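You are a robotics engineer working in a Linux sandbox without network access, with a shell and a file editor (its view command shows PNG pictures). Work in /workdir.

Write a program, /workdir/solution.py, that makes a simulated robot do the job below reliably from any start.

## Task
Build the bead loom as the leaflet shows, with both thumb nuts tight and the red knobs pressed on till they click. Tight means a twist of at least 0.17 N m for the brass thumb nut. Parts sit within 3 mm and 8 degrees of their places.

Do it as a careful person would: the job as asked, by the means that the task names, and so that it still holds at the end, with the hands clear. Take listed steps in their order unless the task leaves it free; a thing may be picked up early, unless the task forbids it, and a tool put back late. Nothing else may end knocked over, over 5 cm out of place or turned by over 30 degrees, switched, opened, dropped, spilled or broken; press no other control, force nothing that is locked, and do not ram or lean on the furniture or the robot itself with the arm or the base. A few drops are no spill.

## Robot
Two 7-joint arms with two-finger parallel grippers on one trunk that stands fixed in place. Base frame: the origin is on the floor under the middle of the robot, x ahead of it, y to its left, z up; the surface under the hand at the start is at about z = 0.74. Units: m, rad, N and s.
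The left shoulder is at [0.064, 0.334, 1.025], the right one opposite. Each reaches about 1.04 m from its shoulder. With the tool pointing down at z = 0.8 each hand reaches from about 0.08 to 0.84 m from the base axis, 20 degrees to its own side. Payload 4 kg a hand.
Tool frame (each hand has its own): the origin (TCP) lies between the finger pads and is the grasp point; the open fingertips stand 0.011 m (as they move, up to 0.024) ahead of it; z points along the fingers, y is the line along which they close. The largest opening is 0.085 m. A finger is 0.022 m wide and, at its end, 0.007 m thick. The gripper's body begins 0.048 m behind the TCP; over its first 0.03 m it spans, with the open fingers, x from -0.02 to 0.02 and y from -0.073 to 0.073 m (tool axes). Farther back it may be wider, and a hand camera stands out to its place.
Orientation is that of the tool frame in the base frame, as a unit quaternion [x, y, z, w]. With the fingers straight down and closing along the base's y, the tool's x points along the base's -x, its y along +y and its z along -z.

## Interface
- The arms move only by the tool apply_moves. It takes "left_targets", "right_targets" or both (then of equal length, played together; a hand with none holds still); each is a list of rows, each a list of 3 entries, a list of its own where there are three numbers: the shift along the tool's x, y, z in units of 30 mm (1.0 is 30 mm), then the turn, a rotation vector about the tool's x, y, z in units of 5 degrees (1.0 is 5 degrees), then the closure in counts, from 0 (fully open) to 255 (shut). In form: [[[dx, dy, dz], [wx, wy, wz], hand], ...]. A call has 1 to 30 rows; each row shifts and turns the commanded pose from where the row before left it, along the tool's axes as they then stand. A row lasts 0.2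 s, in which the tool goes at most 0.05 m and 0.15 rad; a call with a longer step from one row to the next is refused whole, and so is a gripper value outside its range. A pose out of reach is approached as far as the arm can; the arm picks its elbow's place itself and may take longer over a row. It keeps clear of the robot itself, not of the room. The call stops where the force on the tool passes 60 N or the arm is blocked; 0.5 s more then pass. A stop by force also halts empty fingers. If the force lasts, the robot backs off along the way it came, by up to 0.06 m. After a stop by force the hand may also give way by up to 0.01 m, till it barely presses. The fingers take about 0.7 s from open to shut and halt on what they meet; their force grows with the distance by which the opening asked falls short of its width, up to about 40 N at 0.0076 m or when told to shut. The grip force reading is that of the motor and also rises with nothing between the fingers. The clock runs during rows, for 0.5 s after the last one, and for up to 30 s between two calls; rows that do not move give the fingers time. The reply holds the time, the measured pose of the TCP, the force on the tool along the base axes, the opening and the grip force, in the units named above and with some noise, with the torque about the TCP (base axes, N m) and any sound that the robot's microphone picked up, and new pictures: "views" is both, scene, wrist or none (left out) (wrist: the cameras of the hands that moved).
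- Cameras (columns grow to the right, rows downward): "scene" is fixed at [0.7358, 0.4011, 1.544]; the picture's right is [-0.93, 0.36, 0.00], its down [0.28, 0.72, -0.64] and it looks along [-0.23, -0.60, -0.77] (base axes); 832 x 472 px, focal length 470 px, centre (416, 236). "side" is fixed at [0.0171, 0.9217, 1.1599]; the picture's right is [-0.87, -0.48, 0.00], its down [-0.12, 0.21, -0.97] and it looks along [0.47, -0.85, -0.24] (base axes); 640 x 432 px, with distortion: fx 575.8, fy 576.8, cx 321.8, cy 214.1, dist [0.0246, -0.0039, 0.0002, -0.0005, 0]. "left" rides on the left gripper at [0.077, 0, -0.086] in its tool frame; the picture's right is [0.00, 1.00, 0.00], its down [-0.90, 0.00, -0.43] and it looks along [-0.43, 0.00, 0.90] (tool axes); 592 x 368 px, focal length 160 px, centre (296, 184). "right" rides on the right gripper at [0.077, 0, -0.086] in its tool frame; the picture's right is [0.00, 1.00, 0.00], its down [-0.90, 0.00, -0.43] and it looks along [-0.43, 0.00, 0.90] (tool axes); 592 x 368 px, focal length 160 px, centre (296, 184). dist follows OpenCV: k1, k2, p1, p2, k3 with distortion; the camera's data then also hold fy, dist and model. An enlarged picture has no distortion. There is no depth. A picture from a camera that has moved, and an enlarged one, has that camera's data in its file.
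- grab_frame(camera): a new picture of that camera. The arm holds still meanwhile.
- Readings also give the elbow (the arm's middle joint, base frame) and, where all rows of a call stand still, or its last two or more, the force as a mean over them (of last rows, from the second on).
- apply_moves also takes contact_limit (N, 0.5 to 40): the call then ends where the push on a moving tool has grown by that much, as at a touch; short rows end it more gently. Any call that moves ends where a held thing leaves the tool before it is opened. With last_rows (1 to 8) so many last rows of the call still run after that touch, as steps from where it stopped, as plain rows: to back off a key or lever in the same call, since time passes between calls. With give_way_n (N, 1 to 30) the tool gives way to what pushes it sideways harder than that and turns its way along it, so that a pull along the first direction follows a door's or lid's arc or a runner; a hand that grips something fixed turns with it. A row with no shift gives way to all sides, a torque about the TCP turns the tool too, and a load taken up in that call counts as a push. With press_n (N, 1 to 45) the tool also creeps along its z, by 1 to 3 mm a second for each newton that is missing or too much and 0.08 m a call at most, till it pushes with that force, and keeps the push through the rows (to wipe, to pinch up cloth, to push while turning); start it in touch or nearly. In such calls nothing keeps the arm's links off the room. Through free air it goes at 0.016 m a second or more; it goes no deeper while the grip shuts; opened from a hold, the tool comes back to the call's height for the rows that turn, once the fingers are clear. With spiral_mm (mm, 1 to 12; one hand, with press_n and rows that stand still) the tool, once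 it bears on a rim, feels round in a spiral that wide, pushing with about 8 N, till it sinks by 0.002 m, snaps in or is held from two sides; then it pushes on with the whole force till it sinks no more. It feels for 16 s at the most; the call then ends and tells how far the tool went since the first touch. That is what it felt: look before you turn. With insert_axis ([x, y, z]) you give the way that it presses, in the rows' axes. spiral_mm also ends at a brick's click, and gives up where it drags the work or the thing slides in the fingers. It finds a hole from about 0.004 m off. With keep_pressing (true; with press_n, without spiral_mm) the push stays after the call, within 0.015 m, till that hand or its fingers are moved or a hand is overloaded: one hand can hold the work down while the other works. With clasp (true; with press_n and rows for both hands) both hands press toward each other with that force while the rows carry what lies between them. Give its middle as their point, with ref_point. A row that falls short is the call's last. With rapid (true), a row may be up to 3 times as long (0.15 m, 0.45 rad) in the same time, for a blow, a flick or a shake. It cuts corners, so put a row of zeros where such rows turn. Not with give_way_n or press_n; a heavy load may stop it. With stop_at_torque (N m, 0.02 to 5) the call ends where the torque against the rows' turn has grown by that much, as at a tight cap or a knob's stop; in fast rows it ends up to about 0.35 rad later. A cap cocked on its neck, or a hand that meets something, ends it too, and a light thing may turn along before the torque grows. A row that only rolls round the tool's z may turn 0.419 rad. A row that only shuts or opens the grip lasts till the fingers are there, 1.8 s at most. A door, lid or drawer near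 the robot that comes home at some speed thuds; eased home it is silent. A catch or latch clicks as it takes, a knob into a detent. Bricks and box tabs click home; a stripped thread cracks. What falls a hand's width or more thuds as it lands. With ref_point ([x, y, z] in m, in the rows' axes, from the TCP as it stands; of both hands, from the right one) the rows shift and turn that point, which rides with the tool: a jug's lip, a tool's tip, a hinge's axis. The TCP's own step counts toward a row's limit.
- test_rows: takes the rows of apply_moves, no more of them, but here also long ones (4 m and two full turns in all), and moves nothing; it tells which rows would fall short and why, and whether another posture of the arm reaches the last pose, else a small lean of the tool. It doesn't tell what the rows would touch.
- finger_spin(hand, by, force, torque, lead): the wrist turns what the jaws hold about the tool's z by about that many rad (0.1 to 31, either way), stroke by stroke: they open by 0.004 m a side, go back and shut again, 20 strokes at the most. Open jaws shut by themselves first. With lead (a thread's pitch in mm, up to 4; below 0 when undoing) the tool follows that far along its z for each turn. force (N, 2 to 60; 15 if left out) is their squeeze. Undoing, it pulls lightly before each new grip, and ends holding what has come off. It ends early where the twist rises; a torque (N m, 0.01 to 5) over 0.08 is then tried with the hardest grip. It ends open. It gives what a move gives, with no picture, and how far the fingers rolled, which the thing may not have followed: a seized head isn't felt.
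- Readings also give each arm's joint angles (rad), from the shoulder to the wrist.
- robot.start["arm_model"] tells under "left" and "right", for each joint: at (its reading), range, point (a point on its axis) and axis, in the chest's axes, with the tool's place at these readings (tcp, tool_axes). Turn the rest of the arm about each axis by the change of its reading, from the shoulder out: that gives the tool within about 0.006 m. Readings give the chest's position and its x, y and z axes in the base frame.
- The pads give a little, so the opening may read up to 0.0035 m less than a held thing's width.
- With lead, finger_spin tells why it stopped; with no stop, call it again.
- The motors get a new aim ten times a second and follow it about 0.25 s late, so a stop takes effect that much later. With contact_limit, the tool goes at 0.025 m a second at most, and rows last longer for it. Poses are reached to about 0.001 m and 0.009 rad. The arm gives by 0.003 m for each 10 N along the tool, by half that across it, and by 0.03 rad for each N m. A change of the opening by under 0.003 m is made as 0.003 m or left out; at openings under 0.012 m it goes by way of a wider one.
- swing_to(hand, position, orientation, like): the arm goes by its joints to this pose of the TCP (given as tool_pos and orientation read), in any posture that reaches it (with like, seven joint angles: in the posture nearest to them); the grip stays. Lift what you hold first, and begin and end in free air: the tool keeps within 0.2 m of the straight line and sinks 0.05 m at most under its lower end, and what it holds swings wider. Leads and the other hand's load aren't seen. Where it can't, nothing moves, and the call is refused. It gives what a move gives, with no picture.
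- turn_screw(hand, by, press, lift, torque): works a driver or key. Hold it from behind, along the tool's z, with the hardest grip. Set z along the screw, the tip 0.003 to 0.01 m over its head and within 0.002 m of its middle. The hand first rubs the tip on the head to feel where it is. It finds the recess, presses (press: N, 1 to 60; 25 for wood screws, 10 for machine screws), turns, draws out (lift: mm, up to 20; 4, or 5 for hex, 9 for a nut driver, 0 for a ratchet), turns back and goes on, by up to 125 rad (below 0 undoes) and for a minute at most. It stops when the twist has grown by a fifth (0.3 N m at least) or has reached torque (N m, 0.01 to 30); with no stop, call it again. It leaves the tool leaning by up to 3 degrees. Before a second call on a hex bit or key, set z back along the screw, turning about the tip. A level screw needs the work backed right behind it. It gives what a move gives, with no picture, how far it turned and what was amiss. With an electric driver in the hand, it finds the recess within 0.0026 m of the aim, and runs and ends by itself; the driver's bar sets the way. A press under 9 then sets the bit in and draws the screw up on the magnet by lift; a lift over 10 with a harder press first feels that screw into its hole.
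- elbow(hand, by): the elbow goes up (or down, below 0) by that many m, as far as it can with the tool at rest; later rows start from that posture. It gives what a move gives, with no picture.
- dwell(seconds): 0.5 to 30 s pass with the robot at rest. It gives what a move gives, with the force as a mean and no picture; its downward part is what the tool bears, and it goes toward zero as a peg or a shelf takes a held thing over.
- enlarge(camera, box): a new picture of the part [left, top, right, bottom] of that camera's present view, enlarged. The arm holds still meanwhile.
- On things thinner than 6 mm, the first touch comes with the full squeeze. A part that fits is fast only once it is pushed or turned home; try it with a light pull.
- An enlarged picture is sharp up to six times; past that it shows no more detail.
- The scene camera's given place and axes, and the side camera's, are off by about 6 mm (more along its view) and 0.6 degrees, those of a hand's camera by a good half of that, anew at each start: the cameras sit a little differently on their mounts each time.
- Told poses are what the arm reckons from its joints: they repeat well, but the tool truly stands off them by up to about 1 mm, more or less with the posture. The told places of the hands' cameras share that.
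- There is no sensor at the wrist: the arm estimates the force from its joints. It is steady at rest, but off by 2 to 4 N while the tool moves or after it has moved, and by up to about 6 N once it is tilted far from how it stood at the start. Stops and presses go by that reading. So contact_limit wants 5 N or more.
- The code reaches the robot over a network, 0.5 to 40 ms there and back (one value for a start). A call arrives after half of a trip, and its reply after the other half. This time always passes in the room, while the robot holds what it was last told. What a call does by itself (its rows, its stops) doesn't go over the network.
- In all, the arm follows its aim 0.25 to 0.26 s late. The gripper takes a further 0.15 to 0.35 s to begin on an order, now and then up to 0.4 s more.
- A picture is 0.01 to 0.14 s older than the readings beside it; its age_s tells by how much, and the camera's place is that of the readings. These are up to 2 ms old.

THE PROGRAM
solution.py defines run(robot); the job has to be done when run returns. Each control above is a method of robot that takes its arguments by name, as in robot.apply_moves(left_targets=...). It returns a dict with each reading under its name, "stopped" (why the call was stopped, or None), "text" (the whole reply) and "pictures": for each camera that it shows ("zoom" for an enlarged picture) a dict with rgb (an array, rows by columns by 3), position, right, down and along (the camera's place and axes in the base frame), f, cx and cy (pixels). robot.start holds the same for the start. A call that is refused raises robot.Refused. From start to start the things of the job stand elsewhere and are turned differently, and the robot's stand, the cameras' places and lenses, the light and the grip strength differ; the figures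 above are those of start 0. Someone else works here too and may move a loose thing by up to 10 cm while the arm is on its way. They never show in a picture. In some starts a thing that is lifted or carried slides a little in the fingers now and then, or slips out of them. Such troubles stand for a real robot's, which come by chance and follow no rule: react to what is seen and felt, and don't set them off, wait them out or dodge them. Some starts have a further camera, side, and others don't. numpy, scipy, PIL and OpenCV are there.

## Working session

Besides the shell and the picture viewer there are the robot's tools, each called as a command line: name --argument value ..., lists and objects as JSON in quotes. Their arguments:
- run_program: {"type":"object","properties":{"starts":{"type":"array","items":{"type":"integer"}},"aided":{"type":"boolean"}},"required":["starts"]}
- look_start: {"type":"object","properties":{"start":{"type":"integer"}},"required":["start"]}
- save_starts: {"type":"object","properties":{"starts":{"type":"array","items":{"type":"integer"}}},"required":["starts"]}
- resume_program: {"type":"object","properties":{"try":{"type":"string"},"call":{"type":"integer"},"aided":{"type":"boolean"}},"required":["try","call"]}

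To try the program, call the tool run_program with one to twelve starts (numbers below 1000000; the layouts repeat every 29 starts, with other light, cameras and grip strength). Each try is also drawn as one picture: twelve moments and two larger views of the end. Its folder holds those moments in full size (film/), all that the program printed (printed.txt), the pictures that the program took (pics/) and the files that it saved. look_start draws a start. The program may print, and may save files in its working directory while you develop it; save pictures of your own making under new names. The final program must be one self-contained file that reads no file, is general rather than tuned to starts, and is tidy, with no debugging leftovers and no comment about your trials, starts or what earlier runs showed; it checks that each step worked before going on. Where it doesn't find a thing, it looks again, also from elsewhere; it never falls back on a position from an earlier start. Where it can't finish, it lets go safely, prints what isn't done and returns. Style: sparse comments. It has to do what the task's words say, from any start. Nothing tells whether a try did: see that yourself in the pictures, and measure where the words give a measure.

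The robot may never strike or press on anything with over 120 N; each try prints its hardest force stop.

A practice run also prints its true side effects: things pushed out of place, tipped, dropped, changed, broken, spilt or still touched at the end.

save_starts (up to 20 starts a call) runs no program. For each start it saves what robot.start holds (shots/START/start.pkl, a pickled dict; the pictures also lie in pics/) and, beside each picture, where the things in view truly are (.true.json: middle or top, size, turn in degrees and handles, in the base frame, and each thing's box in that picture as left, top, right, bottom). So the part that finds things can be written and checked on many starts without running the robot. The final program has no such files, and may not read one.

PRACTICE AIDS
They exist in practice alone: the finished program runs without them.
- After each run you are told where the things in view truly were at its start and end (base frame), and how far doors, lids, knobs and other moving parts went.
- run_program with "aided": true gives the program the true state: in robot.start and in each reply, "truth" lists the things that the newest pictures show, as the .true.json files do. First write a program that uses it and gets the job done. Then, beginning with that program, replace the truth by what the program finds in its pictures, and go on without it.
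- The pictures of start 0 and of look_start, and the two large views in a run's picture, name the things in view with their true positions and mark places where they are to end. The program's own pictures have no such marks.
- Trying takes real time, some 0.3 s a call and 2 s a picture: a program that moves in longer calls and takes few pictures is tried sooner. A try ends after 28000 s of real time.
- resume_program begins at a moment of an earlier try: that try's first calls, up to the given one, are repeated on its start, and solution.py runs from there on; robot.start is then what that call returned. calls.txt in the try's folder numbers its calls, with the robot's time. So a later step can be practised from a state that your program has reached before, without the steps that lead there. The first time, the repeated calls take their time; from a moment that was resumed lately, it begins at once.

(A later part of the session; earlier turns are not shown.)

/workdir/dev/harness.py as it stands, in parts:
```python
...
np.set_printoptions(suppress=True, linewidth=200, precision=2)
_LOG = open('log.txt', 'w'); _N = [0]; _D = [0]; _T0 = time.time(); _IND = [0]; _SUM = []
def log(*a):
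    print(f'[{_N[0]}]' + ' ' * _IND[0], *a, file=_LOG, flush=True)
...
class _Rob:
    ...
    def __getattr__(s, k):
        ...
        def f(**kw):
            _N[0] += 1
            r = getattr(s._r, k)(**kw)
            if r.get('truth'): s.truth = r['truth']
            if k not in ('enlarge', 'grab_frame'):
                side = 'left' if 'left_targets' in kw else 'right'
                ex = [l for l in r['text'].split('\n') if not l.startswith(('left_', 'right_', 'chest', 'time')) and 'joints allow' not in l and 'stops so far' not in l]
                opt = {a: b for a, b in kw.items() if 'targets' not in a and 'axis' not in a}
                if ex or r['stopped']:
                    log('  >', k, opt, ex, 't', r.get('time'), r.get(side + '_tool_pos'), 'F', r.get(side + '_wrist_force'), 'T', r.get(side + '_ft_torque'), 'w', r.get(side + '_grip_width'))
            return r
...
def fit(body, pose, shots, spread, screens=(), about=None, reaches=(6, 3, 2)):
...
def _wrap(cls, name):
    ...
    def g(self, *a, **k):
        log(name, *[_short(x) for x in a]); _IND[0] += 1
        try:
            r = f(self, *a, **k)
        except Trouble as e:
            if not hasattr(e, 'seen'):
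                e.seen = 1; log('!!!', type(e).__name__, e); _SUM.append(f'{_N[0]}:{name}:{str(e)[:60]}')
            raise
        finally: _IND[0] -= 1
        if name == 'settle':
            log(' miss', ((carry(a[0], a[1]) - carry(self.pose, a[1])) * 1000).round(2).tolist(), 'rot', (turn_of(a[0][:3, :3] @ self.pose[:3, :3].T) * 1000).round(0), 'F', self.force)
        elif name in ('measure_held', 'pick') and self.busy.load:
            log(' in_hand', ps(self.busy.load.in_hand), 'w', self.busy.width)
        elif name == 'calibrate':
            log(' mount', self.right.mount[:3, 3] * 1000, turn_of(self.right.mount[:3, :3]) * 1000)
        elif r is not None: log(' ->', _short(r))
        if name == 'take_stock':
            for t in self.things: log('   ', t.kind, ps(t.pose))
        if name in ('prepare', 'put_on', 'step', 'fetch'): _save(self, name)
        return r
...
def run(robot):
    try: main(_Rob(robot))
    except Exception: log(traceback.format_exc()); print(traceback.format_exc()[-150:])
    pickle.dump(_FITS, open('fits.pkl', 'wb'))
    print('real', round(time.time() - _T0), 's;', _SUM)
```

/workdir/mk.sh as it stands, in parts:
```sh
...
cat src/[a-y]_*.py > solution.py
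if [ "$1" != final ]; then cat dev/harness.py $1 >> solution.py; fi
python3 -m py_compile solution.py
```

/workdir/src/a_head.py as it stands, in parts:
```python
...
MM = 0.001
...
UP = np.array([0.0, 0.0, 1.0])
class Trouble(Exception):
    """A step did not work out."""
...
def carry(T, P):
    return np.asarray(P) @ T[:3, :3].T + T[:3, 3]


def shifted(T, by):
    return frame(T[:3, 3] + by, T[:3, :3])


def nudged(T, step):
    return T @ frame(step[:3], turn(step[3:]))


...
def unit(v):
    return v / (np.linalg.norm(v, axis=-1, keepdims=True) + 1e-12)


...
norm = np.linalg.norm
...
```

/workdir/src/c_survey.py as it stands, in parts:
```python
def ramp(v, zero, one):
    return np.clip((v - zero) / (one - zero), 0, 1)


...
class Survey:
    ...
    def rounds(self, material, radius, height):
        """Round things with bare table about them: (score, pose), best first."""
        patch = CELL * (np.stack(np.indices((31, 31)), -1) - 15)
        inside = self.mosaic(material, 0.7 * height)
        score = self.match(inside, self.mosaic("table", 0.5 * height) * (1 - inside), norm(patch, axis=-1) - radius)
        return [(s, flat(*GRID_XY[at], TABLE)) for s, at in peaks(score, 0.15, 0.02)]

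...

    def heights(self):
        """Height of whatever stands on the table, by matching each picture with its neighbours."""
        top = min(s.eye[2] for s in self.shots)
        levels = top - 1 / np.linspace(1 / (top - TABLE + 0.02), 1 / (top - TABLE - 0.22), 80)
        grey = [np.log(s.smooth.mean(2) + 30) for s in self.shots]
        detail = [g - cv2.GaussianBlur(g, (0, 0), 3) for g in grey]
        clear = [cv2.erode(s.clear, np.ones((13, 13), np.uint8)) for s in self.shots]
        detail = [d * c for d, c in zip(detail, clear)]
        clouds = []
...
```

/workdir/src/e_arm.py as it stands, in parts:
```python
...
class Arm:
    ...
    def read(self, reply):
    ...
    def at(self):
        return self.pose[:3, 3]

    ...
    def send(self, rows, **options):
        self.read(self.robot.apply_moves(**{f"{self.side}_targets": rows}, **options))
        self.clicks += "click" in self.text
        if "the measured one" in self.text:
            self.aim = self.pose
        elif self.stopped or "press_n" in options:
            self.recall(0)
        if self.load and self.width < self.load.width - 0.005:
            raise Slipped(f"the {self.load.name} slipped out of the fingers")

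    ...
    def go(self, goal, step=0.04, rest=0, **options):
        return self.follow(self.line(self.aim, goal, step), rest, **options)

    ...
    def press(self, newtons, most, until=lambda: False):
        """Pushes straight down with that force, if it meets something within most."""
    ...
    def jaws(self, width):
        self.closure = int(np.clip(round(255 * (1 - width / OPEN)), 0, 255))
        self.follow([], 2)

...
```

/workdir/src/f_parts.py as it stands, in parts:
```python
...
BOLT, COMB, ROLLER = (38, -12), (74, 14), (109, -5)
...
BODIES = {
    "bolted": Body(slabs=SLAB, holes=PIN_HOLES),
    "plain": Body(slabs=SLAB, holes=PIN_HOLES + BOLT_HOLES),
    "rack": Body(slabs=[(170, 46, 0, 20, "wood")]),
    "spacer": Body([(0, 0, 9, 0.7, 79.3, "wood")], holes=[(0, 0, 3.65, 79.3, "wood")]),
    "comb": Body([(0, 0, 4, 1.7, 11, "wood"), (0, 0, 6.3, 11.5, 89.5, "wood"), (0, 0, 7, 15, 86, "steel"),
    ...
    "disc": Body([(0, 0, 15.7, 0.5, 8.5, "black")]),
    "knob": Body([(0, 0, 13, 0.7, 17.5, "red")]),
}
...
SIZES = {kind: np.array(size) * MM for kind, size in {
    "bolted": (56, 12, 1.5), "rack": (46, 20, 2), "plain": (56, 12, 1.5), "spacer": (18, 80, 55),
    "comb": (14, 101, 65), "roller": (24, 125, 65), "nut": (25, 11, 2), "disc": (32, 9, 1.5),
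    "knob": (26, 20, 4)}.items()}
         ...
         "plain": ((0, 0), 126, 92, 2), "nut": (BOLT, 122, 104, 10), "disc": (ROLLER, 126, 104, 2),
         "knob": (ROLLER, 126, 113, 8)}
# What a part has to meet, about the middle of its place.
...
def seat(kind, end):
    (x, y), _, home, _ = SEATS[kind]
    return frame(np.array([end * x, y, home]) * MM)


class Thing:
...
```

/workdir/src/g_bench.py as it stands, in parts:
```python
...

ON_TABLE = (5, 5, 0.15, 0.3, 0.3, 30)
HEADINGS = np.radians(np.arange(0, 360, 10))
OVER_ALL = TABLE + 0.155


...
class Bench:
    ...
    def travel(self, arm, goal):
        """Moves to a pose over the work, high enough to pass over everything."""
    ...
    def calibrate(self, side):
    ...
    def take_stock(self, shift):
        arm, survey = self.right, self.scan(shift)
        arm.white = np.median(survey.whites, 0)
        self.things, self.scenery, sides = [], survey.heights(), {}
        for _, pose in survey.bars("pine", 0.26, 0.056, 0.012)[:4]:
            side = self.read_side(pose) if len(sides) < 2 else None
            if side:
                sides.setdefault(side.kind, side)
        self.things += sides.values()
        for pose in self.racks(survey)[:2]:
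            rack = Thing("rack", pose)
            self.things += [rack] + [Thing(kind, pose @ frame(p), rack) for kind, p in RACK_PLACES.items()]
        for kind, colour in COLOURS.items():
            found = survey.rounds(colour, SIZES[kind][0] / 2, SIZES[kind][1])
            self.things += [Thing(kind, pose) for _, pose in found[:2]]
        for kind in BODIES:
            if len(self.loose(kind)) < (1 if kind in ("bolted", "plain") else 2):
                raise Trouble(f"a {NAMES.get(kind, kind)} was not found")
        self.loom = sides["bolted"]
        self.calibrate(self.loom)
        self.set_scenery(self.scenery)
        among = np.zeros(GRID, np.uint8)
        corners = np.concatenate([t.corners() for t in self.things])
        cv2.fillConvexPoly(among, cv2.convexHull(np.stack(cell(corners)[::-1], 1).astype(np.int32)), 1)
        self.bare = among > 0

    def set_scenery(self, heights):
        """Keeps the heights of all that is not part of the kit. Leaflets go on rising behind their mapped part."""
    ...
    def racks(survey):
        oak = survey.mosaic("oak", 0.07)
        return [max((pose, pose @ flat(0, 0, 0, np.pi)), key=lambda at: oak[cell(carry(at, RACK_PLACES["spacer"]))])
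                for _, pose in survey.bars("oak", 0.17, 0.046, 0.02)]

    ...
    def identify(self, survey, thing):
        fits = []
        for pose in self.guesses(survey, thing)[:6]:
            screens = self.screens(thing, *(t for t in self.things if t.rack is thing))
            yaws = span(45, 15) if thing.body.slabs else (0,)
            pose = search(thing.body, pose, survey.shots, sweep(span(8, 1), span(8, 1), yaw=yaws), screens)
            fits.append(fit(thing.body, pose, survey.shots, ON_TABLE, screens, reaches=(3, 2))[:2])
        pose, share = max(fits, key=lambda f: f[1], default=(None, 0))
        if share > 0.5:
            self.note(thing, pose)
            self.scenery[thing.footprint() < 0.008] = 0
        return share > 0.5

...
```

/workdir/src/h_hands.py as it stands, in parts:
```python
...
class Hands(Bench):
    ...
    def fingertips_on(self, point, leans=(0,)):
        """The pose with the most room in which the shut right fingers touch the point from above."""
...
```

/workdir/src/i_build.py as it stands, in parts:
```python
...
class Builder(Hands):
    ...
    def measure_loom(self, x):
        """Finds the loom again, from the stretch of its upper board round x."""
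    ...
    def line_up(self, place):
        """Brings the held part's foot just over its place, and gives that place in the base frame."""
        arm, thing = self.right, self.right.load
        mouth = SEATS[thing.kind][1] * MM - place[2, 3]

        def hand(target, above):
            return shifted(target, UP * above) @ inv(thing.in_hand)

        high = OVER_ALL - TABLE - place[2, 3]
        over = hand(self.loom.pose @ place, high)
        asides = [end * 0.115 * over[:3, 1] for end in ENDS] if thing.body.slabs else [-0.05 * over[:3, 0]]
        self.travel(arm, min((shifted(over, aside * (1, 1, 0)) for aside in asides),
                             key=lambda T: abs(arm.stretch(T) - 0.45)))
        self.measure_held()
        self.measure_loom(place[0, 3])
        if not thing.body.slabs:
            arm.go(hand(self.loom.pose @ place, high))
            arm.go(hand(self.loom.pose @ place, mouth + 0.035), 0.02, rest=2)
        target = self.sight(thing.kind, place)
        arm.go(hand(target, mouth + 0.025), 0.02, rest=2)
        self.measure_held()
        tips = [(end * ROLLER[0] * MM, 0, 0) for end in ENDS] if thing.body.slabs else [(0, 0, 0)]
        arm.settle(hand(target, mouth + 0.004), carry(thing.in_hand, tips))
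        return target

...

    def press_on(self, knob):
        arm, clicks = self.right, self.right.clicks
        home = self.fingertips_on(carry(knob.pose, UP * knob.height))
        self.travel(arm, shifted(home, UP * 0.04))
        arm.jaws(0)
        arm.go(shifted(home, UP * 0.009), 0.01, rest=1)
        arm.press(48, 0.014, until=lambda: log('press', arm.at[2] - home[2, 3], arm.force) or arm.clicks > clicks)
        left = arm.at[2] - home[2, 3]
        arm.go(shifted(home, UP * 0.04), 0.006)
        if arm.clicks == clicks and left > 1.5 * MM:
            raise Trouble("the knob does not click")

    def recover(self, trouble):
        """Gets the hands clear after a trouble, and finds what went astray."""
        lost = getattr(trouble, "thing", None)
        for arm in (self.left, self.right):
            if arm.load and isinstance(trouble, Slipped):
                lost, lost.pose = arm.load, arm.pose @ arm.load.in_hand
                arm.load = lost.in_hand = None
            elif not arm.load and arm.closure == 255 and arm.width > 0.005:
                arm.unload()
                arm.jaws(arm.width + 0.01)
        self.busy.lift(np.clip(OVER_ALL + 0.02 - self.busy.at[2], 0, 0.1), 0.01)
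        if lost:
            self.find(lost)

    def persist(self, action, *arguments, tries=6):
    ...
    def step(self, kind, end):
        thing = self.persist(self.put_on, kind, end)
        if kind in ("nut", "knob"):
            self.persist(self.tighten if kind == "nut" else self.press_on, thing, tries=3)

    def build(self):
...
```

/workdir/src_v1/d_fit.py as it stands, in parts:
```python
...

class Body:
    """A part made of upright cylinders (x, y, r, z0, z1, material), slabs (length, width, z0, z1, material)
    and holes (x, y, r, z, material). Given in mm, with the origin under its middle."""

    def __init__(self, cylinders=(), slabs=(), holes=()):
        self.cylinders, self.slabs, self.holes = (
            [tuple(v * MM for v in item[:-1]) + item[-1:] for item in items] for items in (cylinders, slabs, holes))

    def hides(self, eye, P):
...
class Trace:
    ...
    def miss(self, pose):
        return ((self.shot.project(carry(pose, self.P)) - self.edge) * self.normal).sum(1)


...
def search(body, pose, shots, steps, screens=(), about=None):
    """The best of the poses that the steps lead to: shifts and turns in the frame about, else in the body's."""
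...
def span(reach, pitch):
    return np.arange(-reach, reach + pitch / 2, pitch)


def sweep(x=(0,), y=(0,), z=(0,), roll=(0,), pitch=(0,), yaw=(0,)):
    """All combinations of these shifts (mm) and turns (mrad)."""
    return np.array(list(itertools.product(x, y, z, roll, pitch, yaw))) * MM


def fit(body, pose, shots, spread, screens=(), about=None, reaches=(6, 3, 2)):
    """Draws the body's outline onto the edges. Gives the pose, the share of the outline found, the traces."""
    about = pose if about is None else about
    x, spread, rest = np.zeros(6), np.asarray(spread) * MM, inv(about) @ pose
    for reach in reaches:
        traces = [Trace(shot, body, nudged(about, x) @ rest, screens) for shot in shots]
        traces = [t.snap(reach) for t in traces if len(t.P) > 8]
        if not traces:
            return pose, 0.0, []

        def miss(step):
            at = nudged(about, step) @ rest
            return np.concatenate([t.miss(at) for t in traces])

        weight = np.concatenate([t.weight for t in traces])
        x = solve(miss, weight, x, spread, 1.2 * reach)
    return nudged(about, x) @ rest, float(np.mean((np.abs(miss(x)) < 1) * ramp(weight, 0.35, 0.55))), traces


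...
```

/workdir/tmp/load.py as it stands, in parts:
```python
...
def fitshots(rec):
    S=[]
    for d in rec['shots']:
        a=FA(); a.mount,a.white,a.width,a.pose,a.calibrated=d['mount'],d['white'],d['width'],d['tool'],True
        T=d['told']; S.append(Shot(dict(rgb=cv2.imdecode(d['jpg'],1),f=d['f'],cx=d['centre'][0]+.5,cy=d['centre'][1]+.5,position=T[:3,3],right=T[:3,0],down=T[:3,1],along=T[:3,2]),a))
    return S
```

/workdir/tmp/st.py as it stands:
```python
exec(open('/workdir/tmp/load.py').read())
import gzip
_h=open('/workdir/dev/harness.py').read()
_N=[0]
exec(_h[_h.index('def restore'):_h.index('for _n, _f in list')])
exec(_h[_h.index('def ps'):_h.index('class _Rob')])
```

View /workdir/tmp/o.png

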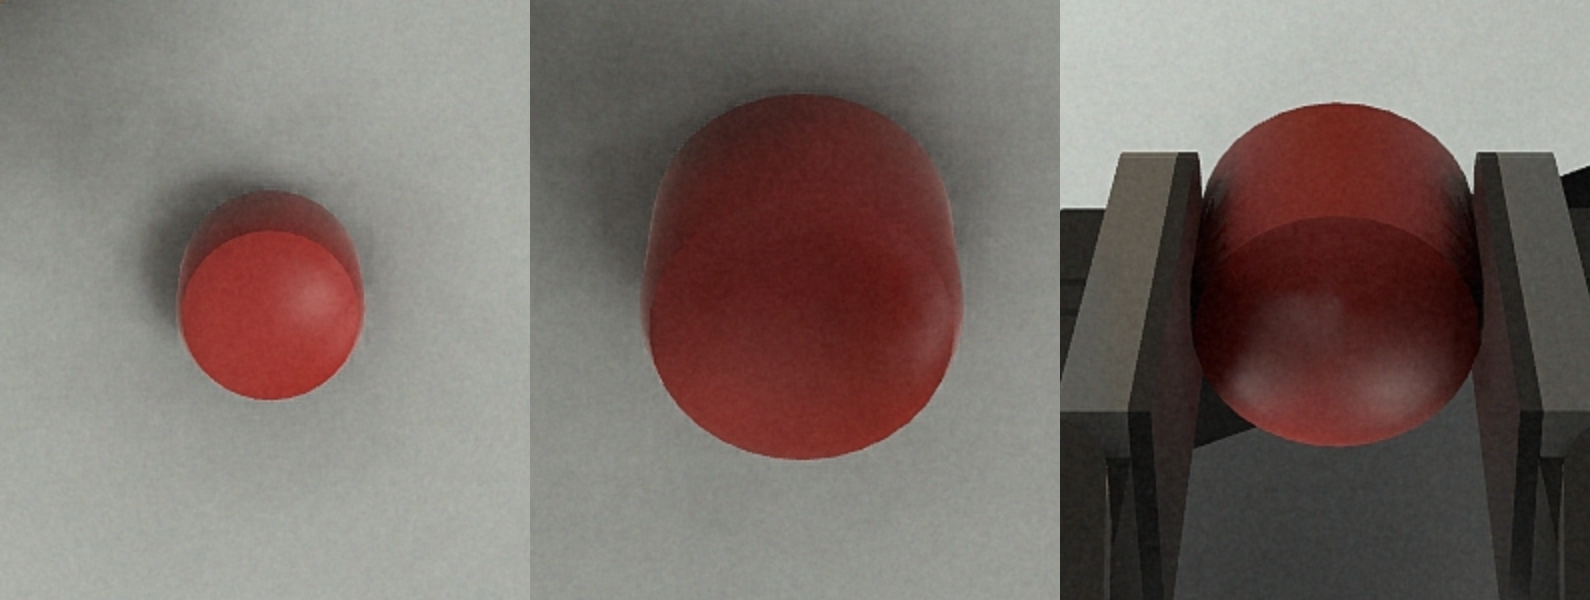

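```bash
cd /workdir && cat > tmp/t1.py <<'E'
exec(open('/workdir/tmp/st.py').read())
F=pickle.load(open('/workdir/runs/022_start0/fits.pkl','rb'))
recs=[F[43],F[44],F[45]]
SS=[fitshots(r) for r in recs]
res=[]
for r,z0,z1,r2,z2,z3 in itertools.product((12.2,12.4,12.6),(0.3,0.8,1.4),(16.5,17,17.5),(12.9,),(3,5),(13,15)):
    B=Body([(0,0,r,z0,z1,'red'),(0,0,r2,z2,z3,'red')]); o=[]
    for rec,S in zip(recs,SS):
        p,sh,tr=fit(B,rec['pose'],S,(1,1,.05,.1,.1,.1),reaches=(4,2)); m=np.concatenate([t.miss(p) for t in tr]); o.append((np.minimum(abs(m),2).mean(),sh,*(p[:2,3]*1000).round(1)))
    res.append((round(float(sum(x[0] for x in o)),2),r,z0,z1,r2,z2,z3,np.round(o,2).tolist()))
for x in sorted(res)[:5]: print(x)
E
python3 tmp/t1.py
```

```text
(2.21, 12.6, 0.3, 17, 12.9, 3, 13, [[0.57, 0.86, 509.0, -332.4], [0.83, 0.56, 509.3, -332.0], [0.81, 0.58, 299.4, -119.4]])
(2.21, 12.6, 0.3, 17, 12.9, 3, 15, [[0.56, 0.86, 509.0, -332.4], [0.84, 0.56, 509.3, -332.0], [0.81, 0.58, 299.4, -119.4]])
(2.24, 12.2, 1.4, 17.5, 12.9, 3, 15, [[0.63, 0.77, 509.2, -332.2], [0.73, 0.61, 508.9, -332.8], [0.88, 0.46, 299.2, -119.3]])
(2.25, 12.4, 1.4, 17.5, 12.9, 3, 15, [[0.52, 0.91, 509.0, -332.4], [0.79, 0.67, 509.0, -332.7], [0.93, 0.44, 299.4, -119.4]])
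(2.26, 12.4, 0.3, 17.5, 12.9, 3, 15, [[0.43, 0.93, 509.0, -332.4], [0.91, 0.58, 509.3, -332.2], [0.93, 0.56, 299.6, -119.5]])
```

```bash
cd /workdir && python3 - <<'E'
def edit(p,*pairs):
    s=open(p).read()
    for a,b in pairs:
        assert s.count(a)==1,(p,a,s.count(a)); s=s.replace(a,b)
    open(p,'w').write(s)
open('tmp/ed.py','w').write('''def edit(p,*pairs):
    p='/workdir/'+p; s=open(p).read()
    for a,b in pairs:
        assert s.count(a)==1,(p,a,s.count(a)); s=s.replace(a,b)
    open(p,'w').write(s)
def between(p,a,b,new):
    p='/workdir/'+p; s=open(p).read(); i=s.index(a); j=s.index(b,i+1) if b else len(s)
    open(p,'w').write(s[:i]+new+s[j:])
''')
exec(open('tmp/ed.py').read())
edit('src/f_parts.py',('(0, 0, 13, 0.7, 17.5, "red")','(0, 0, 12.7, 1, 17.3, "red")'),('(ROLLER, 126, 113, 8)','(ROLLER, 126, 115, 5)'))
edit('src/e_arm.py',('''self.clicks += "click" in self.text''','''self.clicks += any(line.startswith("heard") and ("snap" in line or "click" in line)
                           for line in self.text.splitlines())'''))
edit('src/d_fit.py',('''    return nudged(about, x) @ rest, float(np.mean((np.abs(miss(x)) < 1) * ramp(weight, 0.35, 0.55))), traces
''','''    slack = max(1, 0.2 * MM * shots[0].f / norm(shots[0].eye - about[:3, 3]))
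    return nudged(about, x) @ rest, float(np.mean((np.abs(miss(x)) < slack) * ramp(weight, 0.35, 0.55))), traces
'''))
edit('src/i_build.py',('''            arm.go(hand(self.loom.pose @ place, high))
            arm.go(hand(self.loom.pose @ place, mouth + 0.035), 0.02, rest=2)
''','''            back = -0.08 * max(0, over[2, 0] + 0.06) * unit(over[:3, 0] * (1, 1, 0))
            arm.go(shifted(hand(self.loom.pose @ place, high), back))
            arm.go(shifted(hand(self.loom.pose @ place, mouth + 0.035), back), 0.02, rest=2)
'''))
between('src/i_build.py','    def press_on(','    def recover(','''    def press_on(self, knob, clicks):
        """Presses the knob with the shut fingers, unless it has clicked already."""
        arm = self.right
        if arm.clicks > clicks:
            return
        home = self.fingertips_on(carry(knob.pose, UP * knob.height))
        self.travel(arm, shifted(home, UP * 0.04))
        arm.jaws(0)
        arm.go(shifted(home, UP * 0.007), 0.01, rest=1)
        arm.press(53, 0.012, until=lambda: log('press', arm.at[2] - home[2, 3], arm.force) or arm.clicks > clicks)
        arm.go(shifted(home, UP * 0.04), 0.006)
        if arm.clicks == clicks:
            self.measure_loom(knob.seat[0, 3])
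            raise Trouble("the knob does not click")

''')
edit('src/i_build.py',('''        thing = self.persist(self.put_on, kind, end)
        if kind in ("nut", "knob"):
            self.persist(self.tighten if kind == "nut" else self.press_on, thing, tries=3)
''','''        clicks = self.right.clicks
        thing = self.persist(self.put_on, kind, end)
        if kind == "nut":
            self.persist(self.tighten, thing, tries=3)
        if kind == "knob":
            self.persist(self.press_on, thing, clicks, tries=3)
'''))
edit('src/g_bench.py',('''        for pose in self.racks(survey)[:2]:''','''        if "bolted" in sides:
            self.loom = sides["bolted"]
            self.calibrate(self.loom)
        for pose in self.racks(survey)[:2]:'''),
('''            found = survey.rounds(colour, SIZES[kind][0] / 2, SIZES[kind][1])
            self.things += [Thing(kind, pose) for _, pose in found[:2]]
''','''            found = [(score, *survey.refine(BODIES[kind], pose))
                     for score, pose in survey.rounds(colour, SIZES[kind][0] / 2, SIZES[kind][1])]
            self.things += [Thing(kind, pose) for _, pose, _ in sorted(found, key=lambda f: -f[0] * f[2])[:2]]
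'''),('''        self.loom = sides["bolted"]
        self.calibrate(self.loom)
        self.set_scenery(self.scenery)
''','''        self.set_scenery(survey.heights())
'''),('''            yaws = span(45, 15) if thing.body.slabs else (0,)
            pose = search(thing.body, pose, survey.shots, sweep(span(8, 1), span(8, 1), yaw=yaws), screens)
            fits.append(fit(thing.body, pose, survey.shots, ON_TABLE, screens, reaches=(3, 2))[:2])
''','''            fits.append(survey.refine(thing.body, pose, screens))
'''))
edit('src/c_survey.py',('''    def heights(self):''','''    def refine(self, body, pose, screens=()):
        """A rough pose made exact, and the share of the body's outline that the nearest pictures show there."""
        shots = sorted(self.shots, key=lambda shot: norm(shot.eye - pose[:3, 3]))[:4]
        yaws = span(45, 15) if body.slabs else (0,)
        pose = search(body, pose, shots, sweep(span(8, 1), span(8, 1), yaw=yaws), screens)
        return fit(body, pose, shots, ON_TABLE, screens, reaches=(3, 2))[:2]

    def heights(self):'''))
edit('src/g_bench.py',('ON_TABLE = (5, 5, 0.15, 0.3, 0.3, 30)\n',''))
edit('src/d_fit.py',('class Body:','ON_TABLE = (5, 5, 0.15, 0.3, 0.3, 30)\n\n\nclass Body:'))
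edit('dev/harness.py',("if ex or r['stopped']:","if (ex and k != 'elbow') or r['stopped']:"),("print(traceback.format_exc()[-150:])","print(traceback.format_exc().strip().split('\\n')[-1][-100:])"),
("e.seen = 1;","e.seen = 1; _LOST[0] += name == 'find';"),("_SUM = []","_SUM = []; _LOST = [0]"),("            raise\n","            if _LOST[0] > 0: raise RuntimeError('abort')\n            raise\n"))
E
./mk.sh
```

```text
(no output)
```

run_program --starts '[1,2,3,5,7,8,9,10,28,22]'

```text
start 1: the program ran to its end; ended at 1235 s after 819 calls; force stops 0; side effects: none; picture: runs/023_start1/film.png
truly, at the start (base frame, m): bolted loom side middle [0.572, -0.172, 0.801], turned -96.0 degrees; plain loom side middle [0.668, -0.179, 0.746], turned -91.0 degrees; oak spacer tube middle [0.622, 0.048, 0.8], turned -74.0 degrees; spring comb middle [0.566, 0.032, 0.8], turned -74.0 degrees; warp roller middle [0.51, 0.016, 0.812], turned -74.0 degrees; black ratchet disc middle [0.395, 0.094, 0.744], turned -131.0 degrees; oak spacer tube middle [0.677, -0.39, 0.8], turned -92.0 degrees; spring comb middle [0.619, -0.388, 0.8], turned -92.0 degrees; warp roller middle [0.561, -0.385, 0.812], turned -92.0 degrees; black ratchet disc middle [0.377, -0.263, 0.744], turned 119.0 degrees; brass thumb nut middle [0.669, 0.15, 0.745], turned -174.0 degrees; red roller knob middle [0.744, 0.098, 0.75], turned 146.0 degrees; brass thumb nut middle [0.762, -0.419, 0.745], turned 132.0 degrees; red roller knob middle [0.455, -0.225, 0.75], turned 46.0 degrees; oak parts rack middle [0.566, 0.032, 0.758], turned -74.0 degrees; gold barrel bead middle [0.554, -0.536, 0.749], turned -110.0 degrees
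truly, at the end (base frame, m): bolted loom side middle [0.574, -0.17, 0.801], turned -98.0 degrees; plain loom side middle [0.574, -0.17, 0.838], turned -98.0 degrees; oak spacer tube middle [0.568, -0.131, 0.792], turned -78.0 degrees; spring comb middle [0.578, -0.245, 0.792], turned -138.0 degrees; warp roller middle [0.584, -0.061, 0.804], turned -18.0 degrees; black ratchet disc middle [0.585, -0.061, 0.848], turned -130.0 degrees; oak spacer tube middle [0.557, -0.206, 0.792], turned -96.0 degrees; spring comb middle [0.598, -0.098, 0.792], turned -57.0 degrees; warp roller middle [0.554, -0.277, 0.804], turned -45.0 degrees; black ratchet disc middle [0.554, -0.277, 0.848], turned 106.0 degrees; brass thumb nut middle [0.557, -0.206, 0.849], turned 151.0 degrees; red roller knob middle [0.554, -0.277, 0.865], turned 105.0 degrees; brass thumb nut middle [0.567, -0.131, 0.849], turned 157.0 degrees; red roller knob middle [0.584, -0.061, 0.865], turned 14.0 degrees; white pot lid middle [0.397, 0.445, 0.745], turned -90.0 degrees; white pot lid middle [0.397, 0.365, 0.745], turned -90.0 degrees
real 1909 s; ['239:inspect:the plain side is not where it was', '487:pick:the thumb nut slipped out of the fingers']

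start 2: the program ran to its end; ended at 1097 s after 703 calls; force stops 0; side effects: none; picture: runs/023_start2/film.png
truly, at the start (base frame, m): bolted loom side middle [0.471, 0.075, 0.801], turned -171.0 degrees; plain loom side middle [0.635, -0.272, 0.746], turned -92.0 degrees; oak spacer tube middle [0.597, -0.021, 0.8], turned -80.0 degrees; spring comb middle [0.54, -0.031, 0.8], turned -80.0 degrees; warp roller middle [0.482, -0.041, 0.812], turned -80.0 degrees; black ratchet disc middle [0.746, 0.069, 0.744], turned -87.0 degrees; oak spacer tube middle [0.635, -0.459, 0.8], turned -93.0 degrees; spring comb middle [0.577, -0.456, 0.8], turned -93.0 degrees; warp roller middle [0.519, -0.453, 0.812], turned -93.0 degrees; black ratchet disc middle [0.738, -0.45, 0.744], turned 170.0 degrees; brass thumb nut middle [0.666, -0.106, 0.745], turned -143.0 degrees; red roller knob middle [0.736, -0.086, 0.75], turned 165.0 degrees; brass thumb nut middle [0.47, -0.2, 0.745], turned 42.0 degrees; red roller knob middle [0.795, -0.518, 0.75], turned 126.0 degrees; oak parts rack middle [0.54, -0.031, 0.758], turned -80.0 degrees; oak parts rack middle [0.577, -0.456, 0.758], turned -93.0 degrees
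truly, at the end (base frame, m): bolted loom side middle [0.476, 0.079, 0.801], turned -172.0 degrees; plain loom side middle [0.476, 0.079, 0.838], turned -172.0 degrees; oak spacer tube middle [0.512, 0.096, 0.792], turned -82.0 degrees; spring comb middle [0.551, 0.075, 0.792], turned -119.0 degrees; warp roller middle [0.583, 0.099, 0.804], turned -81.0 degrees; black ratchet disc middle [0.367, 0.069, 0.848], turned -56.0 degrees; oak spacer tube middle [0.436, 0.086, 0.792], turned -89.0 degrees; spring comb middle [0.404, 0.055, 0.792], turned -64.0 degrees; warp roller middle [0.367, 0.069, 0.804], turned -92.0 degrees; black ratchet disc middle [0.584, 0.099, 0.848], turned -157.0 degrees; brass thumb nut middle [0.512, 0.096, 0.849], turned -168.0 degrees; red roller knob middle [0.367, 0.069, 0.864], turned 174.0 degrees; brass thumb nut middle [0.437, 0.085, 0.849], turned 29.0 degrees; red roller knob middle [0.583, 0.099, 0.864], turned 131.0 degrees; white pot lid middle [0.397, 0.395, 0.745], turned -90.0 degrees; teal cord reel middle [0.487, 0.37, 0.757], turned -90.0 degrees
real 1669 s; ['555:line_up:the ratchet disc slipped out of the fingers']

start 3: the program ran to its end; ended at 658 s after 408 calls; force stops 0; side effects: loom cheek is still touched; picture: runs/023_start3/film.png
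truly, at the start (base frame, m): bolted loom side middle [0.481, -0.276, 0.801], turned 69.0 degrees; plain loom side middle [0.662, -0.283, 0.746], turned -88.0 degrees; oak spacer tube middle [0.717, -0.085, 0.8], turned -95.0 degrees; spring comb middle [0.659, -0.08, 0.8], turned -95.0 degrees; warp roller middle [0.602, -0.075, 0.812], turned -95.0 degrees; black ratchet disc middle [0.507, -0.003, 0.744], turned 166.0 degrees; oak spacer tube middle [0.729, -0.493, 0.8], turned -105.0 degrees; spring comb middle [0.673, -0.477, 0.8], turned -105.0 degrees; warp roller middle [0.617, -0.462, 0.812], turned -105.0 degrees; black ratchet disc middle [0.745, -0.389, 0.744], turned -150.0 degrees; brass thumb nut middle [0.617, 0.05, 0.745], turned 119.0 degrees; red roller knob middle [0.369, -0.178, 0.75], turned -169.0 degrees; brass thumb nut middle [0.544, -0.47, 0.745], turned 71.0 degrees; red roller knob middle [0.449, -0.495, 0.75], turned -59.0 degrees; long divider middle [0.632, 0.53, 0.76], turned -90.0 degrees; teal cord reel middle [0.487, 0.32, 0.757], turned -90.0 degrees
truly, at the end (base frame, m): bolted loom side middle [0.454, -0.215, 0.801], turned 25.0 degrees; plain loom side middle [0.219, -0.815, 1.014], turned 116.0 degrees; oak spacer tube middle [0.425, -0.242, 0.792], turned -138.0 degrees; spring comb middle [0.421, -0.202, 0.759], turned 116.0 degrees; warp roller middle [0.555, -0.174, 0.804], turned -140.0 degrees; black ratchet disc middle [0.507, -0.003, 0.744], turned 166.0 degrees; oak spacer tube middle [0.494, -0.211, 0.792], turned -126.0 degrees; spring comb middle [0.397, -0.114, 0.747], turned 173.0 degrees; warp roller middle [0.356, -0.242, 0.806], turned 160.0 degrees; black ratchet disc middle [0.745, -0.389, 0.744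], turned -150.0 degrees; brass thumb nut middle [0.617, 0.05, 0.745], turned 119.0 degrees; red roller knob middle [0.369, -0.178, 0.75], turned -169.0 degrees; brass thumb nut middle [0.544, -0.47, 0.745], turned 71.0 degrees; red roller knob middle [0.449, -0.495, 0.75], turned -59.0 degrees; white pot lid middle [0.397, 0.345, 0.745], turned -90.0 degrees; teal cord reel middle [0.487, 0.32, 0.757], turned -90.0 degrees
RuntimeError: abort
real 925 s; ['305:put_on:the plain side does not go home', '311:measure_loom:the bolted side is not where it was', '329:measure_loom:the bolted side is not where it was', '408:find:the bolted side was not found']

start 5: the program ran to its end; ended at 1059 s after 706 calls; force stops 0; side effects: none; picture: runs/023_start5/film.png
truly, at the start (base frame, m): bolted loom side middle [0.415, -0.287, 0.801], turned -73.0 degrees; plain loom side middle [0.684, -0.272, 0.746], turned -82.0 degrees; oak spacer tube middle [0.609, -0.037, 0.8], turned -79.0 degrees; spring comb middle [0.552, -0.048, 0.8], turned -79.0 degrees; warp roller middle [0.495, -0.059, 0.812], turned -79.0 degrees; black ratchet disc middle [0.72, -0.09, 0.744], turned 36.0 degrees; oak spacer tube middle [0.679, -0.486, 0.8], turned -93.0 degrees; spring comb middle [0.621, -0.483, 0.8], turned -93.0 degrees; warp roller middle [0.563, -0.479, 0.812], turned -93.0 degrees; black ratchet disc middle [0.843, -0.523, 0.744], turned -49.0 degrees; brass thumb nut middle [0.787, 0.027, 0.745], turned 19.0 degrees; red roller knob middle [0.428, -0.015, 0.75], turned 131.0 degrees; brass thumb nut middle [0.658, -0.567, 0.745], turned -110.0 degrees; red roller knob middle [0.519, -0.347, 0.75], turned 176.0 degrees; long divider middle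 [0.632, 0.53, 0.76], turned -90.0 degrees; teal cord reel middle [0.487, 0.32, 0.757], turned -90.0 degrees
truly, at the end (base frame, m): bolted loom side middle [0.419, -0.286, 0.801], turned -71.0 degrees; plain loom side middle [0.419, -0.286, 0.838], turned -71.0 degrees; oak spacer tube middle [0.396, -0.253, 0.792], turned -78.0 degrees; spring comb middle [0.408, -0.211, 0.792], turned -60.0 degrees; warp roller middle [0.379, -0.184, 0.804], turned -141.0 degrees; black ratchet disc middle [0.379, -0.183, 0.848], turned 34.0 degrees; oak spacer tube middle [0.42, -0.326, 0.792], turned -91.0 degrees; spring comb middle [0.456, -0.351, 0.792], turned -95.0 degrees; warp roller middle [0.45, -0.39, 0.804], turned -1.0 degrees; black ratchet disc middle [0.45, -0.39, 0.848], turned -8.0 degrees; brass thumb nut middle [0.42, -0.325, 0.849], turned 1.0 degrees; red roller knob middle [0.379, -0.184, 0.864], turned 125.0 degrees; brass thumb nut middle [0.395, -0.254, 0.849], turned -133.0 degrees; red roller knob middle [0.45, -0.39, 0.864], turned 177.0 degrees; white pot lid middle [0.397, 0.345, 0.745], turned -90.0 degrees; teal cord reel middle [0.487, 0.32, 0.757], turned -90.0 degrees
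real 1602 s; []

start 7: the program ran to its end; ended at 830 s after 561 calls; force stops 0; side effects: none; picture: runs/023_start7/film.png
truly, at the start (base frame, m): bolted loom side middle [0.462, -0.214, 0.801], turned -51.0 degrees; plain loom side middle [0.673, -0.167, 0.746], turned 97.0 degrees; oak spacer tube middle [0.705, 0.036, 0.8], turned -93.0 degrees; spring comb middle [0.647, 0.039, 0.8], turned -93.0 degrees; warp roller middle [0.589, 0.042, 0.812], turned -93.0 degrees; black ratchet disc middle [0.433, -0.035, 0.744], turned -38.0 degrees; oak spacer tube middle [0.688, -0.373, 0.8], turned -89.0 degrees; spring comb middle [0.63, -0.374, 0.8], turned -89.0 degrees; warp roller middle [0.572, -0.375, 0.812], turned -89.0 degrees; black ratchet disc middle [0.814, -0.427, 0.744], turned -147.0 degrees; brass thumb nut middle [0.818, 0.161, 0.745], turned 159.0 degrees; red roller knob middle [0.459, 0.089, 0.75], turned -58.0 degrees; brass thumb nut middle [0.422, -0.435, 0.745], turned 177.0 degrees; red roller knob middle [0.674, -0.44, 0.75], turned 81.0 degrees; crystal barrel middle [0.554, -0.624, 0.754], turned -77.0 degrees; silver ribbed spacer middle [0.554, -0.58, 0.748], turned -73.0 degrees
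truly, at the end (base frame, m): bolted loom side middle [0.469, -0.199, 0.801], turned -55.0 degrees; plain loom side middle [0.469, -0.2, 0.838], turned -55.0 degrees; oak spacer tube middle [0.481, -0.237, 0.792], turned -150.0 degrees; spring comb middle [0.598, -0.221, 0.747], turned -48.0 degrees; warp roller middle [0.402, -0.113, 0.804], turned -139.0 degrees; black ratchet disc middle [0.433, -0.035, 0.744], turned -38.0 degrees; oak spacer tube middle [0.437, -0.175, 0.792], turned -104.0 degrees; spring comb middle [0.35, -0.188, 0.747], turned 160.0 degrees; warp roller middle [0.529, -0.291, 0.804], turned -160.0 degrees; black ratchet disc middle [0.814, -0.427, 0.744], turned -147.0 degrees; brass thumb nut middle [0.665, -0.045, 0.753], turned 73.0 degrees; red roller knob middle [0.459, 0.089, 0.75], turned -58.0 degrees; brass thumb nut middle [0.438, -0.175, 0.849], turned 140.0 degrees; red roller knob middle [0.674, -0.44, 0.75], turned 81.0 degrees; loom leaflet middle [0.865, -0.104, 0.873], turned -88.0 degrees; oak parts rack middle [0.647, 0.038, 0.758], turned -93.0 degrees
RuntimeError: abort
real 1240 s; ['499:pick:the thumb nut slipped out of the fingers', '561:find:the thumb nut was not found']

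start 8: the program ran to its end; ended at 1083 s after 725 calls; force stops 0; side effects: none; picture: runs/023_start8/film.png
truly, at the start (base frame, m): bolted loom side middle [0.504, -0.288, 0.801], turned -106.0 degrees; plain loom side middle [0.714, -0.293, 0.746], turned 96.0 degrees; oak spacer tube middle [0.673, -0.022, 0.8], turned -88.0 degrees; spring comb middle [0.615, -0.024, 0.8], turned -88.0 degrees; warp roller middle [0.557, -0.026, 0.812], turned -88.0 degrees; black ratchet disc middle [0.632, -0.206, 0.744], turned -68.0 degrees; oak spacer tube middle [0.735, -0.493, 0.8], turned -92.0 degrees; spring comb middle [0.677, -0.491, 0.8], turned -92.0 degrees; warp roller middle [0.619, -0.49, 0.812], turned -92.0 degrees; black ratchet disc middle [0.513, -0.559, 0.744], turned 26.0 degrees; brass thumb nut middle [0.792, -0.039, 0.745], turned 120.0 degrees; red roller knob middle [0.558, -0.092, 0.75], turned 153.0 degrees; brass thumb nut middle [0.61, -0.396, 0.745], turned 160.0 degrees; red roller knob middle [0.606, -0.27, 0.75], turned 33.0 degrees; teal cord reel middle [0.537, 0.32, 0.757], turned -90.0 degrees; white pot lid middle [0.447, 0.345, 0.745], turned -90.0 degrees
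truly, at the end (base frame, m): bolted loom side middle [0.508, -0.287, 0.801], turned -111.0 degrees; plain loom side middle [0.509, -0.286, 0.838], turned -111.0 degrees; oak spacer tube middle [0.511, -0.246, 0.792], turned -91.0 degrees; spring comb middle [0.495, -0.361, 0.792], turned -160.0 degrees; warp roller middle [0.542, -0.183, 0.804], turned -30.0 degrees; black ratchet disc middle [0.465, -0.387, 0.848], turned -76.0 degrees; oak spacer tube middle [0.484, -0.318, 0.792], turned -90.0 degrees; spring comb middle [0.547, -0.223, 0.792], turned -68.0 degrees; warp roller middle [0.465, -0.387, 0.804], turned -49.0 degrees; black ratchet disc middle [0.542, -0.183, 0.848], turned 11.0 degrees; brass thumb nut middle [0.483, -0.318, 0.849], turned 99.0 degrees; red roller knob middle [0.465, -0.387, 0.864], turned 132.0 degrees; brass thumb nut middle [0.51, -0.247, 0.849], turned 140.0 degrees; red roller knob middle [0.542, -0.183, 0.864], turned 31.0 degrees; white pot lid middle [0.447, 0.345, 0.745], turned -90.0 degrees; teal cord reel middle [0.537, 0.32, 0.757], turned -90.0 degrees
real 1665 s; ['607:inspect:the ratchet disc is not where it was']

start 9: the program ran to its end; ended at 400 s after 274 calls; force stops 0; side effects: loom cheek is still touched; picture: runs/023_start9/film.png
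truly, at the start (base frame, m): bolted loom side middle [0.504, -0.264, 0.801], turned 174.0 degrees; plain loom side middle [0.698, -0.185, 0.746], turned 89.0 degrees; oak spacer tube middle [0.674, 0.053, 0.8], turned -61.0 degrees; spring comb middle [0.623, 0.024, 0.8], turned -61.0 degrees; warp roller middle [0.573, -0.004, 0.812], turned -61.0 degrees; black ratchet disc middle [0.717, 0.121, 0.744], turned -2.0 degrees; oak spacer tube middle [0.724, -0.376, 0.8], turned -82.0 degrees; spring comb middle [0.666, -0.384, 0.8], turned -82.0 degrees; warp roller middle [0.609, -0.393, 0.812], turned -82.0 degrees; black ratchet disc middle [0.855, -0.479, 0.744], turned -85.0 degrees; brass thumb nut middle [0.398, -0.064, 0.745], turned 44.0 degrees; red roller knob middle [0.553, -0.129, 0.75], turned 92.0 degrees; brass thumb nut middle [0.504, -0.393, 0.745], turned -8.0 degrees; red roller knob middle [0.615, -0.138, 0.75], turned 130.0 degrees; gold barrel bead middle [0.554, -0.536, 0.749], turned -110.0 degrees; silver ribbed spacer middle [0.554, -0.58, 0.748], turned -73.0 degrees
truly, at the end (base frame, m): bolted loom side middle [0.507, -0.264, 0.801], turned 174.0 degrees; plain loom side middle [0.698, -0.185, 0.9], turned 89.0 degrees; oak spacer tube middle [0.471, -0.248, 0.792], turned -67.0 degrees; spring comb middle [0.579, -0.285, 0.792], turned -112.0 degrees; warp roller middle [0.616, -0.27, 0.804], turned -66.0 degrees; black ratchet disc middle [0.717, 0.121, 0.744], turned -2.0 degrees; oak spacer tube middle [0.546, -0.256, 0.792], turned -78.0 degrees; spring comb middle [0.432, -0.27, 0.792], turned -67.0 degrees; warp roller middle [0.399, -0.247, 0.804], turned -96.0 degrees; black ratchet disc middle [0.855, -0.479, 0.744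], turned -85.0 degrees; brass thumb nut middle [0.398, -0.064, 0.745], turned 44.0 degrees; red roller knob middle [0.553, -0.129, 0.75], turned 92.0 degrees; brass thumb nut middle [0.504, -0.393, 0.745], turned -8.0 degrees; red roller knob middle [0.615, -0.138, 0.75], turned 130.0 degrees; loom leaflet middle [0.882, -0.203, 0.873], turned -91.0 degrees; oak parts rack middle [0.666, -0.384, 0.758], turned -82.0 degrees
<run_path>.Trouble: the plain side's place is out of reach
real 584 s; ["269:placing:the plain side's place is out of reach", "270:placing:the plain side's place is out of reach", "271:placing:the plain side's place is out of reach", "272:placing:the plain side's place is out of reach", "273:placing:the plain side's place is out of reach", "274:placing:the plain side's place is out of reach", "274:step:the plain side's place is out of reach"]

start 10: the program ran to its end; ended at 708 s after 461 calls; force stops 0; side effects: none; picture: runs/023_start10/film.png
truly, at the start (base frame, m): bolted loom side middle [0.438, -0.179, 0.801], turned 163.0 degrees; plain loom side middle [0.682, -0.25, 0.746], turned -88.0 degrees; oak spacer tube middle [0.677, 0.085, 0.8], turned -79.0 degrees; spring comb middle [0.62, 0.074, 0.8], turned -79.0 degrees; warp roller middle [0.563, 0.063, 0.812], turned -79.0 degrees; black ratchet disc middle [0.509, -0.016, 0.744], turned 59.0 degrees; oak spacer tube middle [0.589, -0.333, 0.8], turned -84.0 degrees; spring comb middle [0.531, -0.339, 0.8], turned -84.0 degrees; warp roller middle [0.473, -0.345, 0.812], turned -84.0 degrees; black ratchet disc middle [0.593, -0.446, 0.744], turned 163.0 degrees; brass thumb nut middle [0.803, 0.072, 0.745], turned -40.0 degrees; red roller knob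 middle [0.624, 0.184, 0.75], turned -15.0 degrees; brass thumb nut middle [0.658, -0.423, 0.745], turned -45.0 degrees; red roller knob middle [0.679, -0.549, 0.75], turned 179.0 degrees; gold barrel bead middle [0.554, -0.536, 0.749], turned -110.0 degrees; silver ribbed spacer middle [0.554, -0.58, 0.748], turned -73.0 degrees
truly, at the end (base frame, m): bolted loom side middle [0.44, -0.177, 0.801], turned 162.0 degrees; plain loom side middle [0.44, -0.177, 0.838], turned 162.0 degrees; oak spacer tube middle [0.407, -0.153, 0.792], turned -79.0 degrees; spring comb middle [0.365, -0.168, 0.792], turned -76.0 degrees; warp roller middle [0.545, -0.206, 0.804], turned -97.0 degrees; black ratchet disc middle [0.509, -0.016, 0.744], turned 59.0 degrees; oak spacer tube middle [0.48, -0.178, 0.792], turned -77.0 degrees; spring comb middle [0.506, -0.213, 0.792], turned -120.0 degrees; warp roller middle [0.338, -0.139, 0.804], turned -118.0 degrees; black ratchet disc middle [0.593, -0.446, 0.744], turned 163.0 degrees; brass thumb nut middle [0.803, 0.072, 0.745], turned -40.0 degrees; red roller knob middle [0.624, 0.184, 0.75], turned -15.0 degrees; brass thumb nut middle [0.48, -0.178, 0.849], turned -66.0 degrees; red roller knob middle [0.679, -0.549, 0.75], turned 179.0 degrees; oak parts rack middle [0.531, -0.339, 0.758], turned -84.0 degrees; oak parts rack middle [0.62, 0.074, 0.758], turned -79.0 degrees
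<run_path>.Trouble: there is no free place for the thumb nut
real 1094 s; ['182:put_on:the comb does not go home', '276:pick:the plain side slipped out of the fingers', '456:ferry:there is no free place for the thumb nut', '457:ferry:there is no free place for the thumb nut', '458:ferry:there is no free place for the thumb nut', '459:ferry:there is no free place for the thumb nut', '460:ferry:there is no free place for the thumb nut', '461:ferry:there is no free place for the thumb nut', '461:step:there is no free place for the thumb nut']

start 28: the program ran to its end; ended at 354 s after 280 calls; force stops 0; side effects: none; picture: runs/023_start28/film.png
truly, at the start (base frame, m): bolted loom side middle [0.59, -0.138, 0.801], turned 106.0 degrees; plain loom side middle [0.773, -0.11, 0.746], turned 95.0 degrees; oak spacer tube middle [0.731, 0.084, 0.8], turned -92.0 degrees; spring comb middle [0.673, 0.086, 0.8], turned -92.0 degrees; warp roller middle [0.615, 0.089, 0.812], turned -92.0 degrees; black ratchet disc middle [0.717, 0.185, 0.744], turned 20.0 degrees; oak spacer tube middle [0.668, -0.369, 0.8], turned -104.0 degrees; spring comb middle [0.612, -0.354, 0.8], turned -104.0 degrees; warp roller middle [0.556, -0.34, 0.812], turned -104.0 degrees; black ratchet disc middle [0.737, -0.297, 0.744], turned 89.0 degrees; brass thumb nut middle [0.574, 0.191, 0.745], turned 176.0 degrees; red roller knob middle [0.81, 0.079, 0.75], turned -26.0 degrees; brass thumb nut middle [0.736, -0.368, 0.745], turned -168.0 degrees; red roller knob middle [0.857, -0.433, 0.75], turned -46.0 degrees; oak parts rack middle [0.673, 0.086, 0.758], turned -92.0 degrees; white pot lid middle [0.497, 0.335, 0.745], turned -90.0 degrees
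truly, at the end (base frame, m): bolted loom side middle [0.591, -0.139, 0.801], turned 106.0 degrees; plain loom side middle [0.773, -0.11, 0.746], turned 95.0 degrees; oak spacer tube middle [0.731, 0.084, 0.8], turned -92.0 degrees; spring comb middle [0.673, 0.087, 0.8], turned -93.0 degrees; warp roller middle [0.615, 0.089, 0.812], turned -92.0 degrees; black ratchet disc middle [0.717, 0.185, 0.744], turned 20.0 degrees; oak spacer tube middle [0.614, -0.172, 0.792], turned -105.0 degrees; spring comb middle [0.612, -0.354, 0.8], turned -104.0 degrees; warp roller middle [0.556, -0.34, 0.812], turned -104.0 degrees; black ratchet disc middle [0.737, -0.297, 0.744], turned 89.0 degrees; brass thumb nut middle [0.574, 0.191, 0.745], turned 176.0 degrees; red roller knob middle [0.81, 0.079, 0.75], turned -26.0 degrees; brass thumb nut middle [0.736, -0.368, 0.745], turned -168.0 degrees; red roller knob middle [0.857, -0.433, 0.75], turned -46.0 degrees; oak parts rack middle [0.673, 0.086, 0.758], turned -92.0 degrees; white pot lid middle [0.497, 0.495, 0.745], turned -90.0 degrees
<run_path>.Trouble: the spacer is not where it was
real 442 s; ['115:pick:the spacer is not where it was', '148:pick:the spacer is not where it was', '181:pick:the spacer is not where it was', '214:pick:the spacer is not where it was', '247:pick:the spacer is not where it was', '280:pick:the spacer is not where it was', '280:step:the spacer is not where it was']

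start 22: the program ran to its end; ended at 1132 s after 762 calls; force stops 0; side effects: none; picture: runs/023_start22/film.png
truly, at the start (base frame, m): bolted loom side middle [0.476, -0.138, 0.801], turned -76.0 degrees; plain loom side middle [0.72, -0.172, 0.746], turned 97.0 degrees; oak spacer tube middle [0.722, 0.01, 0.8], turned -90.0 degrees; spring comb middle [0.664, 0.011, 0.8], turned -90.0 degrees; warp roller middle [0.606, 0.011, 0.812], turned -90.0 degrees; black ratchet disc middle [0.494, 0.118, 0.744], turned 10.0 degrees; oak spacer tube middle [0.59, -0.388, 0.8], turned -106.0 degrees; spring comb middle [0.534, -0.373, 0.8], turned -106.0 degrees; warp roller middle [0.478, -0.357, 0.812], turned -106.0 degrees; black ratchet disc middle [0.661, -0.401, 0.744], turned 92.0 degrees; brass thumb nut middle [0.607, 0.142, 0.745], turned 132.0 degrees; red roller knob middle [0.671, 0.101, 0.75], turned -170.0 degrees; brass thumb nut middle [0.627, -0.149, 0.745], turned 94.0 degrees; red roller knob middle [0.817, -0.412, 0.75], turned -36.0 degrees; teal cord reel middle [0.487, 0.42, 0.757], turned -90.0 degrees; white pot lid middle [0.397, 0.445, 0.745], turned -90.0 degrees
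truly, at the end (base frame, m): bolted loom side middle [0.483, -0.133, 0.801], turned -76.0 degrees; plain loom side middle [0.482, -0.133, 0.838], turned -76.0 degrees; oak spacer tube middle [0.48, -0.173, 0.792], turned -86.0 degrees; spring comb middle [0.514, -0.201, 0.792], turned -126.0 degrees; warp roller middle [0.451, -0.028, 0.804], turned -154.0 degrees; black ratchet disc middle [0.504, -0.239, 0.848], turned 10.0 degrees; oak spacer tube middle [0.461, -0.099, 0.792], turned -104.0 degrees; spring comb middle [0.478, -0.058, 0.792], turned -57.0 degrees; warp roller middle [0.504, -0.24, 0.804], turned -45.0 degrees; black ratchet disc middle [0.452, -0.028, 0.848], turned 97.0 degrees; brass thumb nut middle [0.48, -0.173, 0.849], turned 86.0 degrees; red roller knob middle [0.451, -0.028, 0.864], turned -167.0 degrees; brass thumb nut middle [0.462, -0.099, 0.849], turned 57.0 degrees; red roller knob middle [0.504, -0.24, 0.865], turned 47.0 degrees; white pot lid middle [0.397, 0.445, 0.745], turned -90.0 degrees; white pot lid middle [0.397, 0.365, 0.745], turned -90.0 degrees
real 2206 s; []
```

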